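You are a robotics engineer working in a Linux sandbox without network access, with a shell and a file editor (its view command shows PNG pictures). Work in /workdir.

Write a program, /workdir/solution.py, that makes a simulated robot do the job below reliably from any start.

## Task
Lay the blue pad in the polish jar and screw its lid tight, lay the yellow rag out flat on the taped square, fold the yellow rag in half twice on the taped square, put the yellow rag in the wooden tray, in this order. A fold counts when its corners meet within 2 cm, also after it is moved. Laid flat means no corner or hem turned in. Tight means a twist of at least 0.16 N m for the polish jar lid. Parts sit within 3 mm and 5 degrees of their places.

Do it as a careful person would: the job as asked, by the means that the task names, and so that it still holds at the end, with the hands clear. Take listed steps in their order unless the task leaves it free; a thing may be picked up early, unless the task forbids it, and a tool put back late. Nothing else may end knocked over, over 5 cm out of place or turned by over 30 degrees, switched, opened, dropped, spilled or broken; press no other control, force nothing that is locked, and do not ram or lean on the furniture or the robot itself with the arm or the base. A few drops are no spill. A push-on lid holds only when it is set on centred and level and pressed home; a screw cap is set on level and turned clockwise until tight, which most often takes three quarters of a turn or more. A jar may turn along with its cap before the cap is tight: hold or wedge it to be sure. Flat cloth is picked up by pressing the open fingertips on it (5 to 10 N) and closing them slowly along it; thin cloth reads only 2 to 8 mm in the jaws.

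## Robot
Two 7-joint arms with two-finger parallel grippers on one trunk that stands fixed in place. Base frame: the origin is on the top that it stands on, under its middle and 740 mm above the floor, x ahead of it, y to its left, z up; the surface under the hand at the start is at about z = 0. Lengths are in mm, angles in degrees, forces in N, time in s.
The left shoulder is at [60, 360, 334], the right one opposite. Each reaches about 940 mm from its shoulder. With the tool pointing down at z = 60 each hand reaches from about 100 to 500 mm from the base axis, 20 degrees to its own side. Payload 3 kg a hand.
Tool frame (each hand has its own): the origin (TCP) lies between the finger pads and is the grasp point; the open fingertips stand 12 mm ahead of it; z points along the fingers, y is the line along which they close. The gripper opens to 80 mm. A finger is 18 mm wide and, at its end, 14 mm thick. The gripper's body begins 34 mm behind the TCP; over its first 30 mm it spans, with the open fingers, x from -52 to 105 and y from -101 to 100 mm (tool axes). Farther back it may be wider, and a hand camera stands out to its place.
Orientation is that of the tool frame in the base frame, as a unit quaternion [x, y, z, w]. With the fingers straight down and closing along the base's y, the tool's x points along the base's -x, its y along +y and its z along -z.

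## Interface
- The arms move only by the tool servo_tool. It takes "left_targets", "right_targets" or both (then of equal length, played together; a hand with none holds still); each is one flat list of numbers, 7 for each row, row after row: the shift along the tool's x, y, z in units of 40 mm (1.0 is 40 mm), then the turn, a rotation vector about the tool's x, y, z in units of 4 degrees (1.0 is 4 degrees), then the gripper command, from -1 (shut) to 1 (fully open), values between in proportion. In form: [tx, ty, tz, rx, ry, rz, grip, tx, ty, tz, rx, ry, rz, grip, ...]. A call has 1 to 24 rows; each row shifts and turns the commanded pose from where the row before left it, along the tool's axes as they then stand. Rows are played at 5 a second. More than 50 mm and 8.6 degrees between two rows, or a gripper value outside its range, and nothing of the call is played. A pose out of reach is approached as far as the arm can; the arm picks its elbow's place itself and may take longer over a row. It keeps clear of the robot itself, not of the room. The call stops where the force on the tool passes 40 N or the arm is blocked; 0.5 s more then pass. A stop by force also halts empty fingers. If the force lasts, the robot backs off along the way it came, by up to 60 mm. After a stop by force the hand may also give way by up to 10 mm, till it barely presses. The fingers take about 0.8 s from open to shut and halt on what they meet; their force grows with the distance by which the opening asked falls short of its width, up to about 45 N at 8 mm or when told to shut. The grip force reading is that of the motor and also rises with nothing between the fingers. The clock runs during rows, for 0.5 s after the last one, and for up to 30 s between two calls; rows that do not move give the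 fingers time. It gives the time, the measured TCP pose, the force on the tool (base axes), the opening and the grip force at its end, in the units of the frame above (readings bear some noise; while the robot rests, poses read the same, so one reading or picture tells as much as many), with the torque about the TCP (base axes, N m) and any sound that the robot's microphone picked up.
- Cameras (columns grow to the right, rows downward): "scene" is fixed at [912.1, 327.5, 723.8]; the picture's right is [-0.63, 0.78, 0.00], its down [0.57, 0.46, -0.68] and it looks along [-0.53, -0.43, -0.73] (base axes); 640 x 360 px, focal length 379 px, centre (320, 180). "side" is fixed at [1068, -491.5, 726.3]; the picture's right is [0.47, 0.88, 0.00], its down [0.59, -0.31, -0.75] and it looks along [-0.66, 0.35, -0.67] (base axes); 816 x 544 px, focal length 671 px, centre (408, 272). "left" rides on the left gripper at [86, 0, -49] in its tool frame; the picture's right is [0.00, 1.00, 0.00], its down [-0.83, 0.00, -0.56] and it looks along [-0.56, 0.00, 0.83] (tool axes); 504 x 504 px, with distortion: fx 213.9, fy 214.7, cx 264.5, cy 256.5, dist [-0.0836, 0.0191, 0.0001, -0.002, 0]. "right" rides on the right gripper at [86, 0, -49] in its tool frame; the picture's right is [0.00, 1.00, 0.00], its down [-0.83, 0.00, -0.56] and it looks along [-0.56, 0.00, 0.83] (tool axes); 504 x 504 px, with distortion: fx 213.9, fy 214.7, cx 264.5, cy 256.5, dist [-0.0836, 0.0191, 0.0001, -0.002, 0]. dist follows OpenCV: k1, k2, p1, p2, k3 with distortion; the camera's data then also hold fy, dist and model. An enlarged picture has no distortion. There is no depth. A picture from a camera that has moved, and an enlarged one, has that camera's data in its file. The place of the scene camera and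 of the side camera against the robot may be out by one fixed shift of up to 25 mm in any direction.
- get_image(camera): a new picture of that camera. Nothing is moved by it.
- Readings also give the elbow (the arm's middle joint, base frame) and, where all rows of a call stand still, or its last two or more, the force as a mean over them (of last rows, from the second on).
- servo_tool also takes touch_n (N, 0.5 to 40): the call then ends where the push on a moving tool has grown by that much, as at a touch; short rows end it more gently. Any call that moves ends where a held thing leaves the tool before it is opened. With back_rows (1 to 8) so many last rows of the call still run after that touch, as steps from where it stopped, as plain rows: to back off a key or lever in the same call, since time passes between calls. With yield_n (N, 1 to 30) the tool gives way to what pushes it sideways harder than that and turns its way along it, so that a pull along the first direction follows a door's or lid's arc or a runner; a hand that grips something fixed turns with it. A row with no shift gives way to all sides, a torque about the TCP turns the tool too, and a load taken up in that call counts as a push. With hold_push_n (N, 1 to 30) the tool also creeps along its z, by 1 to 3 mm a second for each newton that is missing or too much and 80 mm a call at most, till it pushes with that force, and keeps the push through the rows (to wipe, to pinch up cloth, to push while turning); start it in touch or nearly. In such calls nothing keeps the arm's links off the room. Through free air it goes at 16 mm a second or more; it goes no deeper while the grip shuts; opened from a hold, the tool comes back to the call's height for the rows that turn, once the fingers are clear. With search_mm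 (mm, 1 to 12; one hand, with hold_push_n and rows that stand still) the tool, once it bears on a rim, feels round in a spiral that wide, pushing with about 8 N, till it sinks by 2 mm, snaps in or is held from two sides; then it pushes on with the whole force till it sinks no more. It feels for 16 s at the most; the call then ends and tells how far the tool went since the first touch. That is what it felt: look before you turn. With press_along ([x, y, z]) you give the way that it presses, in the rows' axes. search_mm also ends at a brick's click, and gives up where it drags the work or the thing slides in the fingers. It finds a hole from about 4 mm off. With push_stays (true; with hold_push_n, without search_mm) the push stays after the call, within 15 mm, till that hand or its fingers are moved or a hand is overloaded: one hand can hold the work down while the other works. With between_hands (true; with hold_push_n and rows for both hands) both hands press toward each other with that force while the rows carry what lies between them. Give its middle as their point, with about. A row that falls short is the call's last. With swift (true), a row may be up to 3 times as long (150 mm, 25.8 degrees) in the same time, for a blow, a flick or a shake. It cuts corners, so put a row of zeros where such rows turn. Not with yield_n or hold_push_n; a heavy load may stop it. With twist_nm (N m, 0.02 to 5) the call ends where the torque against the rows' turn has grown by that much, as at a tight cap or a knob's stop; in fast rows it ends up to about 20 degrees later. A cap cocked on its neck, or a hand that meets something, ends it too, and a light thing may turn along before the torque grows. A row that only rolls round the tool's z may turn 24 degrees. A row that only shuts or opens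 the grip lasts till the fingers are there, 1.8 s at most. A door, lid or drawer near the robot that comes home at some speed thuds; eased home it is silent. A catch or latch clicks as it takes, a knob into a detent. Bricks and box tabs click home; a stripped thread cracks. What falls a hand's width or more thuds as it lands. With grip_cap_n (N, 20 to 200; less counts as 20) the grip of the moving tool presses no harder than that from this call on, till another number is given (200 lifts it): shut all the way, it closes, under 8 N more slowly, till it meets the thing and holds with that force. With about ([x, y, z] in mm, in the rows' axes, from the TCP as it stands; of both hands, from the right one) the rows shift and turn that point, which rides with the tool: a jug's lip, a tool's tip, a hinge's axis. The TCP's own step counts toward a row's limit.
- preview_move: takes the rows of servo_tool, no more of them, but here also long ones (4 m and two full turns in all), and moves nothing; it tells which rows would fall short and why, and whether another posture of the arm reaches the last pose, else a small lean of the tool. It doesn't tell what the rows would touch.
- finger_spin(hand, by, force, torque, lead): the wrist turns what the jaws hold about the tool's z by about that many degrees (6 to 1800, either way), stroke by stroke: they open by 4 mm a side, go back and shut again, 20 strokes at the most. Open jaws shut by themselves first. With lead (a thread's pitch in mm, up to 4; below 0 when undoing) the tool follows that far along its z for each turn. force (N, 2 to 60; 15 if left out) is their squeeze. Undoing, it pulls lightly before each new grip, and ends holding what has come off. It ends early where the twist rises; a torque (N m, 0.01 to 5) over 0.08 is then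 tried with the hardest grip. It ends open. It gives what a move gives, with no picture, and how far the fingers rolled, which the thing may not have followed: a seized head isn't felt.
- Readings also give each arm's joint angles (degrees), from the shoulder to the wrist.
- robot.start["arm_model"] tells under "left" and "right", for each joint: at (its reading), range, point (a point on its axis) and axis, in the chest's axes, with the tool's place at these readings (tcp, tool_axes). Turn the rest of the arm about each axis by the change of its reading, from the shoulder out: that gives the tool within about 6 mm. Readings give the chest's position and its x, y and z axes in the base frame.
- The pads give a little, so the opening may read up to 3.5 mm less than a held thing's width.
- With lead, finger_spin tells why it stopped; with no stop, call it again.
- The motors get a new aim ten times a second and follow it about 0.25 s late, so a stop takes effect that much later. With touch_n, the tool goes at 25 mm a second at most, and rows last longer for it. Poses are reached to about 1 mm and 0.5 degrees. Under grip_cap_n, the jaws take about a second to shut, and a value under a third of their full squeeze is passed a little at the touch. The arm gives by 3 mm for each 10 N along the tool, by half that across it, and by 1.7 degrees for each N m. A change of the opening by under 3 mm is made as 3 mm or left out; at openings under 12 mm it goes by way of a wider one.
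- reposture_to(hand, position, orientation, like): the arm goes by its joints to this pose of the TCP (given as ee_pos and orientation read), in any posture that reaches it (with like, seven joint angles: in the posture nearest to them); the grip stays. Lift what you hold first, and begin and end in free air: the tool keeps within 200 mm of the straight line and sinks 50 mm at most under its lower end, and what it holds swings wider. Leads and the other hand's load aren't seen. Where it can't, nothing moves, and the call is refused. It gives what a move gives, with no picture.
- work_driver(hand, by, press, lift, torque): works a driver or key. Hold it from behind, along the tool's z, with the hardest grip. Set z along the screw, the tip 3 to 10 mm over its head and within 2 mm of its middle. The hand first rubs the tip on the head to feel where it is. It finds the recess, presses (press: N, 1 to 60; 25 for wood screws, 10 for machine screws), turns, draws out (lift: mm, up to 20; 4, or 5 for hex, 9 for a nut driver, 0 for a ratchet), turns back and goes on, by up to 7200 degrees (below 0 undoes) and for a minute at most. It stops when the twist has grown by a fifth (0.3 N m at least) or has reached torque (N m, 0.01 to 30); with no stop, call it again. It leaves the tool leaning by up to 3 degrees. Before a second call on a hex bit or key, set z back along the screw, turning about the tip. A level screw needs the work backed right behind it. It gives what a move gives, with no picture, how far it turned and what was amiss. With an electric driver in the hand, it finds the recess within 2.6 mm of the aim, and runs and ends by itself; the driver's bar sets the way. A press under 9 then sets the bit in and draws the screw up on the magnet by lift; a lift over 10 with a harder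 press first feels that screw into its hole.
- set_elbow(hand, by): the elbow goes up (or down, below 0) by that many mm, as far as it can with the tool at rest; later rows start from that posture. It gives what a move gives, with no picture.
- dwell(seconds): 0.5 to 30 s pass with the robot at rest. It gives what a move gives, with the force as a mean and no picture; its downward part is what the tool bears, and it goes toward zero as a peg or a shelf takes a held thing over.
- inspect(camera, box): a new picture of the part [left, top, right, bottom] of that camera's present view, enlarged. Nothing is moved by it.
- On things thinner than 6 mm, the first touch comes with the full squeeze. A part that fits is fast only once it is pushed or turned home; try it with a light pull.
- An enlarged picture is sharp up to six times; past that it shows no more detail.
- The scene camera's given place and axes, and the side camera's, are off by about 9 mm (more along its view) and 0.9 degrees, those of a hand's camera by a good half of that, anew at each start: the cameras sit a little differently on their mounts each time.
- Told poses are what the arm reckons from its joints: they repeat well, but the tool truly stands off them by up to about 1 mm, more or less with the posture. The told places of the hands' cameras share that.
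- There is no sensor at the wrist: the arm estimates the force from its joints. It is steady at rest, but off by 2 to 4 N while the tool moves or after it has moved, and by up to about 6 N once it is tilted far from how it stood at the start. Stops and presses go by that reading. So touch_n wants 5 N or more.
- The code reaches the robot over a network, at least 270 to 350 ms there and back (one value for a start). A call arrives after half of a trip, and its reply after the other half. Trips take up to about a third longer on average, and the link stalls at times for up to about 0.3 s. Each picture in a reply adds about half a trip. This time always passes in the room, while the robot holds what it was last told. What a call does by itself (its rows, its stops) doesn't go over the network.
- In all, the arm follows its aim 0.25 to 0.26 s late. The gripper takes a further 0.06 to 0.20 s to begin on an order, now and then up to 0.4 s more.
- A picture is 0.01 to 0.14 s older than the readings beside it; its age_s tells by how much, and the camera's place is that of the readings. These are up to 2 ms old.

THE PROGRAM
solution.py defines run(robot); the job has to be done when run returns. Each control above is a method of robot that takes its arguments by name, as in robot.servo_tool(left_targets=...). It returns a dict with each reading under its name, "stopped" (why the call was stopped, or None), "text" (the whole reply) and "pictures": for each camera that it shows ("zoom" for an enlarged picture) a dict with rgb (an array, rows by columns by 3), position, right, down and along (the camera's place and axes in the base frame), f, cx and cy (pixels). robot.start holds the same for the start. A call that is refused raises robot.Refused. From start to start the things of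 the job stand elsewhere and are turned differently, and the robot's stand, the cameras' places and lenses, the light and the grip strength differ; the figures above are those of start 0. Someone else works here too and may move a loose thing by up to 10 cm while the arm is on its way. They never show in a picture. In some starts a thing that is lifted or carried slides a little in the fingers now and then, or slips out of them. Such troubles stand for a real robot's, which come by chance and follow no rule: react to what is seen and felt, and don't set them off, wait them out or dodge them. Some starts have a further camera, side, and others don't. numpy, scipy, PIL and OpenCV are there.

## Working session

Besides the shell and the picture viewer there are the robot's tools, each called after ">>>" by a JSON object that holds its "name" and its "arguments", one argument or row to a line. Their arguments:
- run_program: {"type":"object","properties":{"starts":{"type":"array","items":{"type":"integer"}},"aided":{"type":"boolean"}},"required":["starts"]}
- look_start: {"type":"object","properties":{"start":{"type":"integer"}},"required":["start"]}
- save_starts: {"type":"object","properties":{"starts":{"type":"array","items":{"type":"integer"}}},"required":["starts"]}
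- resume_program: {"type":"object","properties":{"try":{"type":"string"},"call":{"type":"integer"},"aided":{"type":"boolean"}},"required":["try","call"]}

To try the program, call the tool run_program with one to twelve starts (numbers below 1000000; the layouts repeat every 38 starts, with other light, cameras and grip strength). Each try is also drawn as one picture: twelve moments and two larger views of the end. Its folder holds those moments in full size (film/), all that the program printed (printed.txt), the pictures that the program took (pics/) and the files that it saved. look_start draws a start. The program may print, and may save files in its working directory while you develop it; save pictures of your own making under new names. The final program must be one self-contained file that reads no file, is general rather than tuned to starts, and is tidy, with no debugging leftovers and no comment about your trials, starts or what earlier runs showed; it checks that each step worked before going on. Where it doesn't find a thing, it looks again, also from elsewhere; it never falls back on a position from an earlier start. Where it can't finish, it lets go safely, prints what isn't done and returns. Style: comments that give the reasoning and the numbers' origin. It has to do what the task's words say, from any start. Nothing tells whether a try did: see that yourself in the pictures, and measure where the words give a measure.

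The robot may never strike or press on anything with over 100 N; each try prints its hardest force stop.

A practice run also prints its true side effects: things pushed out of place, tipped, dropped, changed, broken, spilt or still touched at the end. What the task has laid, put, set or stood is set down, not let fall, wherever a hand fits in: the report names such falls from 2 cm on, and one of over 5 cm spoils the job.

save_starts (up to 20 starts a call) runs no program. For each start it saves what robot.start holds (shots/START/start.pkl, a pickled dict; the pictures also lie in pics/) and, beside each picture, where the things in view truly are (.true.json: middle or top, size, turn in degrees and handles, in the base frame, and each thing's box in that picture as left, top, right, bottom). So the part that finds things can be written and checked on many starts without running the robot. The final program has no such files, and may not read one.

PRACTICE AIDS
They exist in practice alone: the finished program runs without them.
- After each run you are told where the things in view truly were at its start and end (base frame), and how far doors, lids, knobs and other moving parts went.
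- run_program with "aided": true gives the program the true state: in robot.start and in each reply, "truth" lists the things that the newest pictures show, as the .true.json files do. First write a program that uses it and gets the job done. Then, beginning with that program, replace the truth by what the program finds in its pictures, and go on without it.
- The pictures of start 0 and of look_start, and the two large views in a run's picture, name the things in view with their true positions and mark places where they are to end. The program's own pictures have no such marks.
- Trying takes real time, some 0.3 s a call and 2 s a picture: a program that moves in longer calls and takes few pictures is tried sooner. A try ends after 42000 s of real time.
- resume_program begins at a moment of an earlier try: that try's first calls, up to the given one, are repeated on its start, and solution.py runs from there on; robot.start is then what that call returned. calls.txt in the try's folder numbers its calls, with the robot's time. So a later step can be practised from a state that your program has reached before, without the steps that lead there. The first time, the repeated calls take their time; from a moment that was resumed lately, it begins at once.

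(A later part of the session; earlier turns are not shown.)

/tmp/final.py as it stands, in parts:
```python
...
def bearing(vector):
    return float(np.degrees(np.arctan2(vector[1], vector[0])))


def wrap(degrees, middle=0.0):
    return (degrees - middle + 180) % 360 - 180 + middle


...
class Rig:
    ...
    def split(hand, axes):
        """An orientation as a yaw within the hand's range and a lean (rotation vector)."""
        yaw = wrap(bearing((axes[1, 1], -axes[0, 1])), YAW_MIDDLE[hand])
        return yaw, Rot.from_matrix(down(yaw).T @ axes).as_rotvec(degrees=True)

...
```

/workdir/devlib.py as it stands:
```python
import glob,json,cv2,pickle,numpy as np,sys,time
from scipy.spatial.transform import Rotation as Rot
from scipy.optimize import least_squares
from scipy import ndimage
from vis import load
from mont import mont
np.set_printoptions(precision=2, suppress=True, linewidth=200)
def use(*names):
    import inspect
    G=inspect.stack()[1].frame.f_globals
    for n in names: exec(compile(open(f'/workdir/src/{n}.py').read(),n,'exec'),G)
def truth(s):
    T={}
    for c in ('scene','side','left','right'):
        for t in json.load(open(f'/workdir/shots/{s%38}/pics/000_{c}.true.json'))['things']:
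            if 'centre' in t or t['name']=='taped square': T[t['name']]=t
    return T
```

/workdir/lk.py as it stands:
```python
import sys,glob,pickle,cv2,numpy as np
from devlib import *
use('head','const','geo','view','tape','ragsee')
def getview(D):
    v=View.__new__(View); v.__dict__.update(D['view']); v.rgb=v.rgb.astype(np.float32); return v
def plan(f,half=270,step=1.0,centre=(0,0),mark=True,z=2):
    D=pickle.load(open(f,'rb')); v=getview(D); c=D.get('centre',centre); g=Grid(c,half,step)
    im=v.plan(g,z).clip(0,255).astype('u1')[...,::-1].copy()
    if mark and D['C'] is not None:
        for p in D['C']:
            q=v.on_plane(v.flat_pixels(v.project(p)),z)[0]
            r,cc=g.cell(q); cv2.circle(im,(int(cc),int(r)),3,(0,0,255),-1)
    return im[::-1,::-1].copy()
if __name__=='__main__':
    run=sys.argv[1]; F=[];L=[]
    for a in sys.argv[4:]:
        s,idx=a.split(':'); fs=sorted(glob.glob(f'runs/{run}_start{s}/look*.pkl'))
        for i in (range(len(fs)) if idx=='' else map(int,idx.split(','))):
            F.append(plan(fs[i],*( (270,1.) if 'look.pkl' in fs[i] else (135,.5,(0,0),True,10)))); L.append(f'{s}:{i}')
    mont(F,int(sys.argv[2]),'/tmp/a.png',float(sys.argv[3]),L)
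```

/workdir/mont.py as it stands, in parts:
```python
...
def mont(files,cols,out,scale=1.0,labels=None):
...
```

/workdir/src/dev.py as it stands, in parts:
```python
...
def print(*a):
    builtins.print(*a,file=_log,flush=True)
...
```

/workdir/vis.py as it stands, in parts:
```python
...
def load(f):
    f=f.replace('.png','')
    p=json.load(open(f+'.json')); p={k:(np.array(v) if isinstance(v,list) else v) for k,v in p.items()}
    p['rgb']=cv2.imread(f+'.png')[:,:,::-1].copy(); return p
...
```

```bash
cd /workdir; cat > t_turn.py <<'E'
from lk import *
import json
T={324:(171,-86,119,-175),325:(170,-36,131,-130),326:(178,91,134,2),327:(175,-153,127,82),328:(170,2,137,-121),329:(176,-93,138,-109),330:(-180,137,136,12),331:(176,6,136,-119),332:(166,28,-69,71),333:(170,27,126,-77),334:(175,-164,133,71),335:(178,-165,132,116)}
for s,(j0,l0,j1,l1) in T.items():
    d=f'runs/058_start{s}'; fs=sorted(glob.glob(d+'/pics/*.png')); rs=[f for f in fs if f.endswith('right.png')]
    Z=[f for f in fs if f<rs[4] and f.endswith('zoom.png')]
    # last 8 zooms examine the lid; before them the jar's last look and the lid's last look
    yaw=lambda f:bearing(-np.array(json.load(open(f[:-3]+'json'))['position'][:2])+np.array(json.load(open(f[:-3]+'json'))['position'][:2])+np.array(json.load(open(f[:-3]+'json'))['right'][:2]))
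    g,c=yaw(Z[-10]),yaw(Z[-9])
    calls=[l.split() for l in open(d+'/calls.txt')]; n=int(Z[-9].split('/')[-1][:3])
    print(s,'lid against jar %d (mod 360)'%wrap((l1-j1)-(l0+c-g-j0)),'jar %d'%wrap(j1-j0),np.round(np.diff([float(x[1]) for x in calls[n-1:n+10]]),1).tolist())
E
python t_turn.py
```

```text
324 lid against jar -86 (mod 360) jar -52 [0.5, 3.8, 1.6, 5.6, 2.4, 1.1, 1.3, 0.3, 2.1, 0.3]
325 lid against jar -89 (mod 360) jar -39 [0.3, 4.3, 1.6, 5.6, 2.3, 1.1, 1.2, 0.3, 2.0, 0.3]
326 lid against jar -85 (mod 360) jar -44 [2.0, 0.3, 4.3, 1.6, 5.7, 1.8, 1.0, 1.2, 0.3, 2.1]
327 lid against jar -82 (mod 360) jar -48 [1.1, 1.3, 0.3, 2.4, 0.3, 2.0, 0.4, 2.0, 0.4, 3.7]
328 lid against jar -94 (mod 360) jar -33 [0.3, 4.3, 1.6, 5.7, 1.8, 1.0, 1.2, 0.3, 1.9, 0.3]
329 lid against jar -88 (mod 360) jar -38 [1.7, 5.6, 2.1, 1.1, 1.5, 0.3, 2.1, 0.3, 2.1, 0.4]
330 lid against jar -85 (mod 360) jar -44 [4.2, 1.7, 5.6, 1.9, 1.0, 1.3, 0.3, 2.0, 0.4, 2.0]
331 lid against jar -89 (mod 360) jar -40 [1.1, 1.2, 0.4, 2.1, 0.4, 2.0, 0.4, 2.1, 0.4, 3.3]
332 lid against jar -87 (mod 360) jar 125 [2.0, 0.3, 3.8, 1.7, 5.6, 1.9, 1.0, 1.2, 0.4, 2.0]
333 lid against jar -84 (mod 360) jar -44 [1.0, 1.2, 0.4, 2.0, 0.3, 2.0, 0.4, 2.0, 0.3, 3.3]
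334 lid against jar -87 (mod 360) jar -42 [1.9, 0.9, 1.2, 0.3, 2.1, 0.3, 2.0, 0.4, 2.0, 0.3]
335 lid against jar -83 (mod 360) jar -46 [4.4, 1.9, 5.6, 1.8, 1.1, 1.2, 0.4, 1.9, 0.4, 2.0]
```

View /workdir/runs/058_start332/film.png

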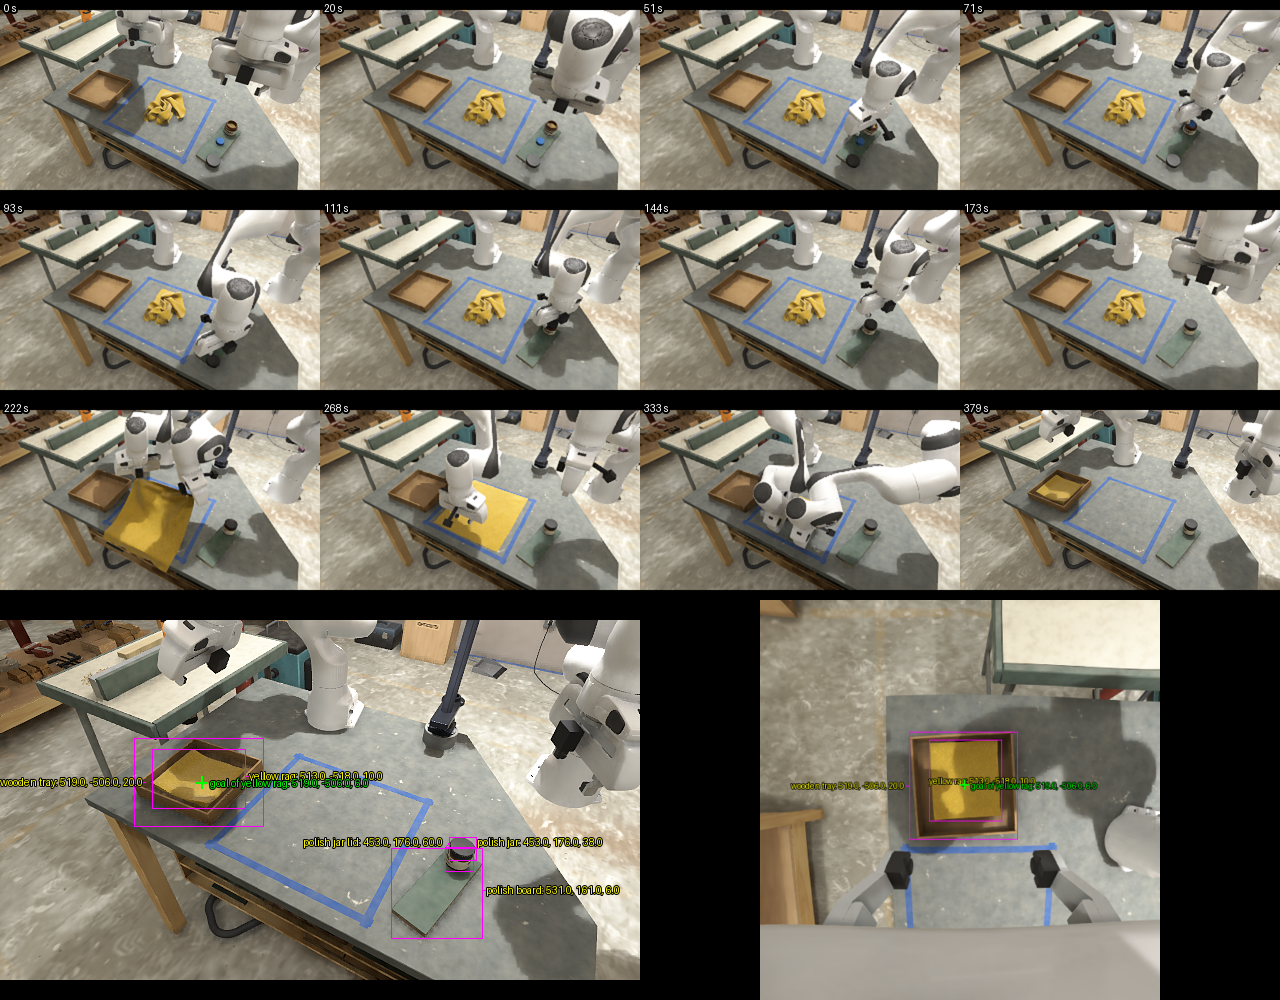

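```bash
cd /workdir; python - <<'E'
from lk import *
F=[];L=[]
for s in (327,331,333,334):
    d=f'runs/058_start{s}'; fs=sorted(glob.glob(d+'/pics/*.png'))[10:]
    ls=[i for i,f in enumerate(fs) if f.endswith('left.png')]
    pick=[fs[ls[0]],fs[ls[0]+5],fs[ls[0]+8]]+([fs[ls[0]+9]] if s<332 else [fs[ls[0]+7]])+[fs[ls[1]]]
    T={int(l.split()[0]):l.split()[1] for l in open(d+'/calls.txt')}
    for f in pick:
        n=int(f.split('/')[-1][:3]); F.append(cv2.resize(cv2.imread(f),(400,400))); L.append(f'{s} c{n} t{T[n]}')
    print(s,[ (int(f.split('/')[-1][:3])) for f in fs[:18]])
mont(F,5,'/tmp/a.png',.8,L)
E
python -m py_compile solution.py; grep -n -i "start [0-9]\|trial\|earlier run\|open(\|truth\|debug" solution.py; grep -n "print(" solution.py
```

```text
327 [15, 18, 21, 23, 25, 29, 31, 33, 36, 40, 50, 52, 55, 57, 60, 63, 66, 68]
331 [15, 18, 21, 23, 25, 29, 31, 34, 36, 40, 44, 46, 49, 51, 54, 57, 60, 62]
333 [15, 18, 21, 23, 25, 29, 31, 33, 36, 39, 42, 45, 47, 49, 52, 55, 57, 59]
334 [15, 18, 21, 23, 25, 29, 31, 33, 36, 39, 42, 45, 47, 49, 52, 54, 56, 59]
1504:        print("Not done: %s. Reason: %s" % ("; ".join(undone), why))
```

View /tmp/a.png

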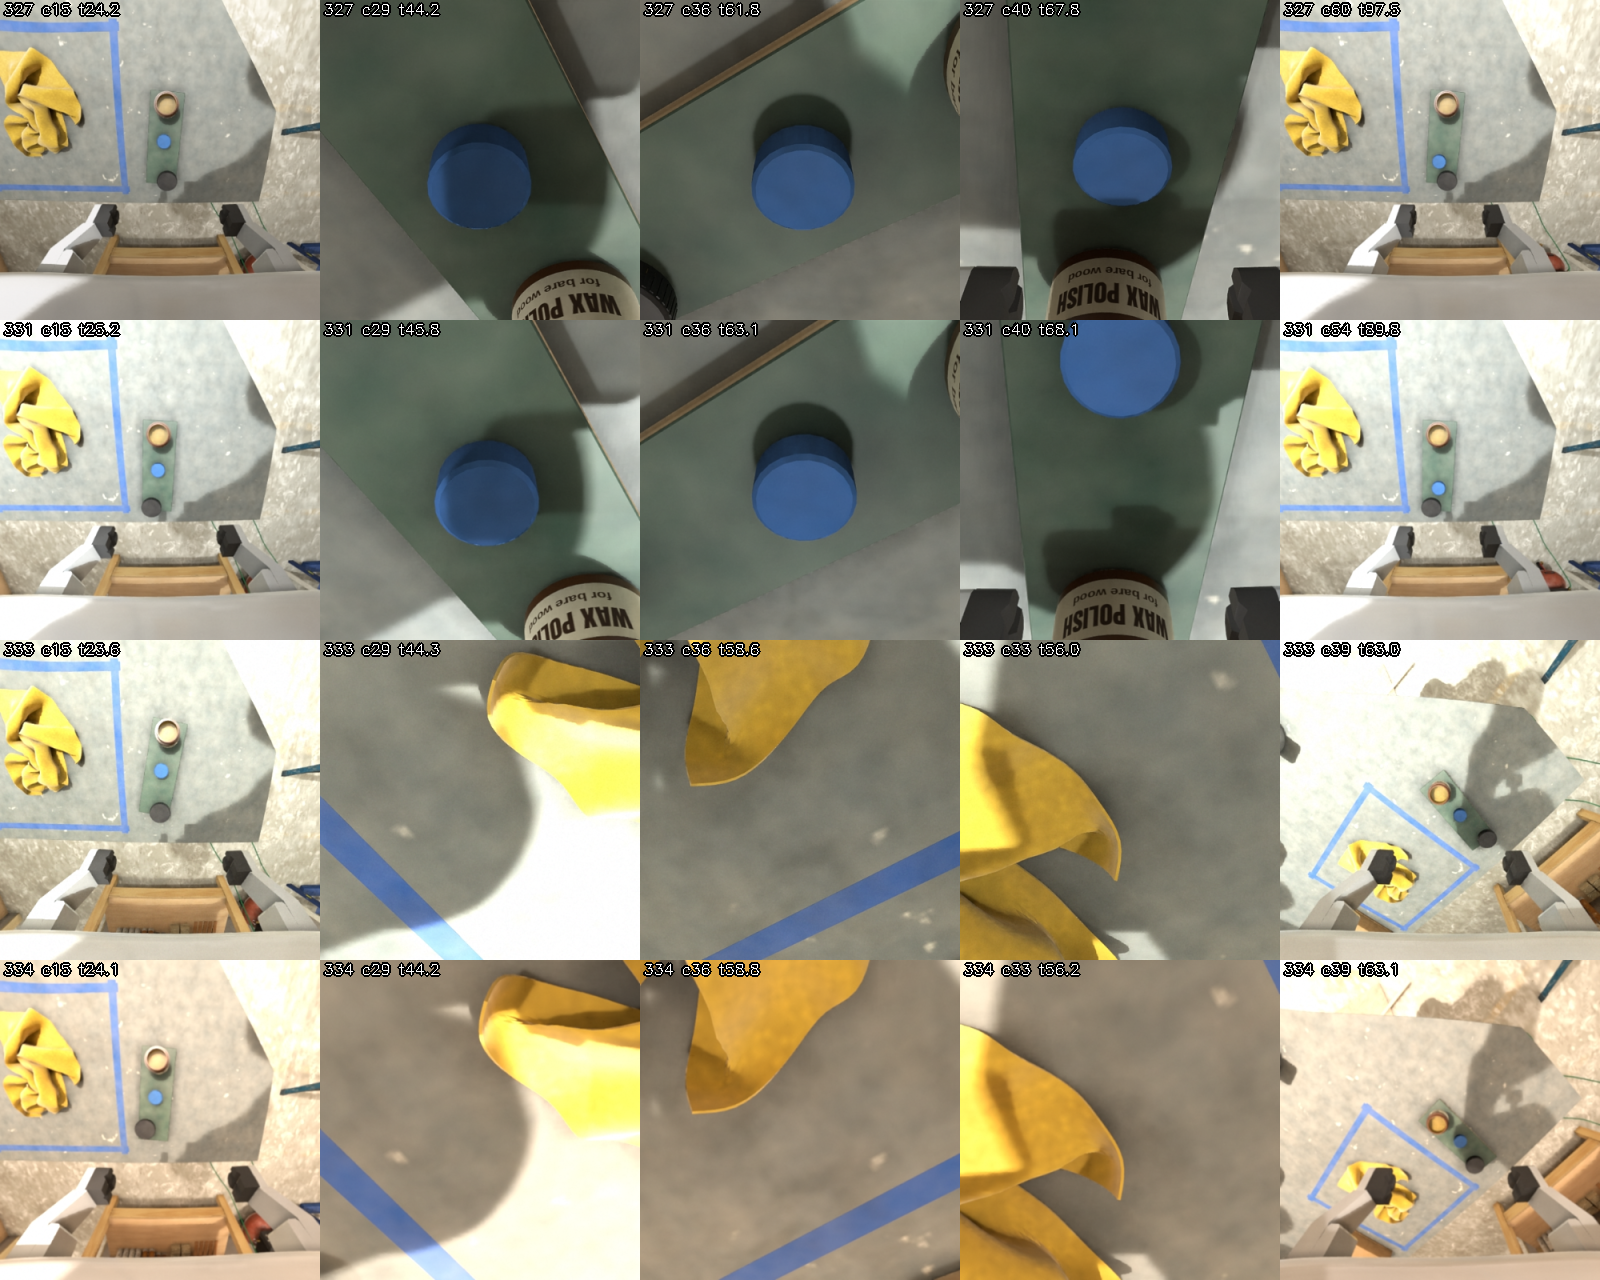

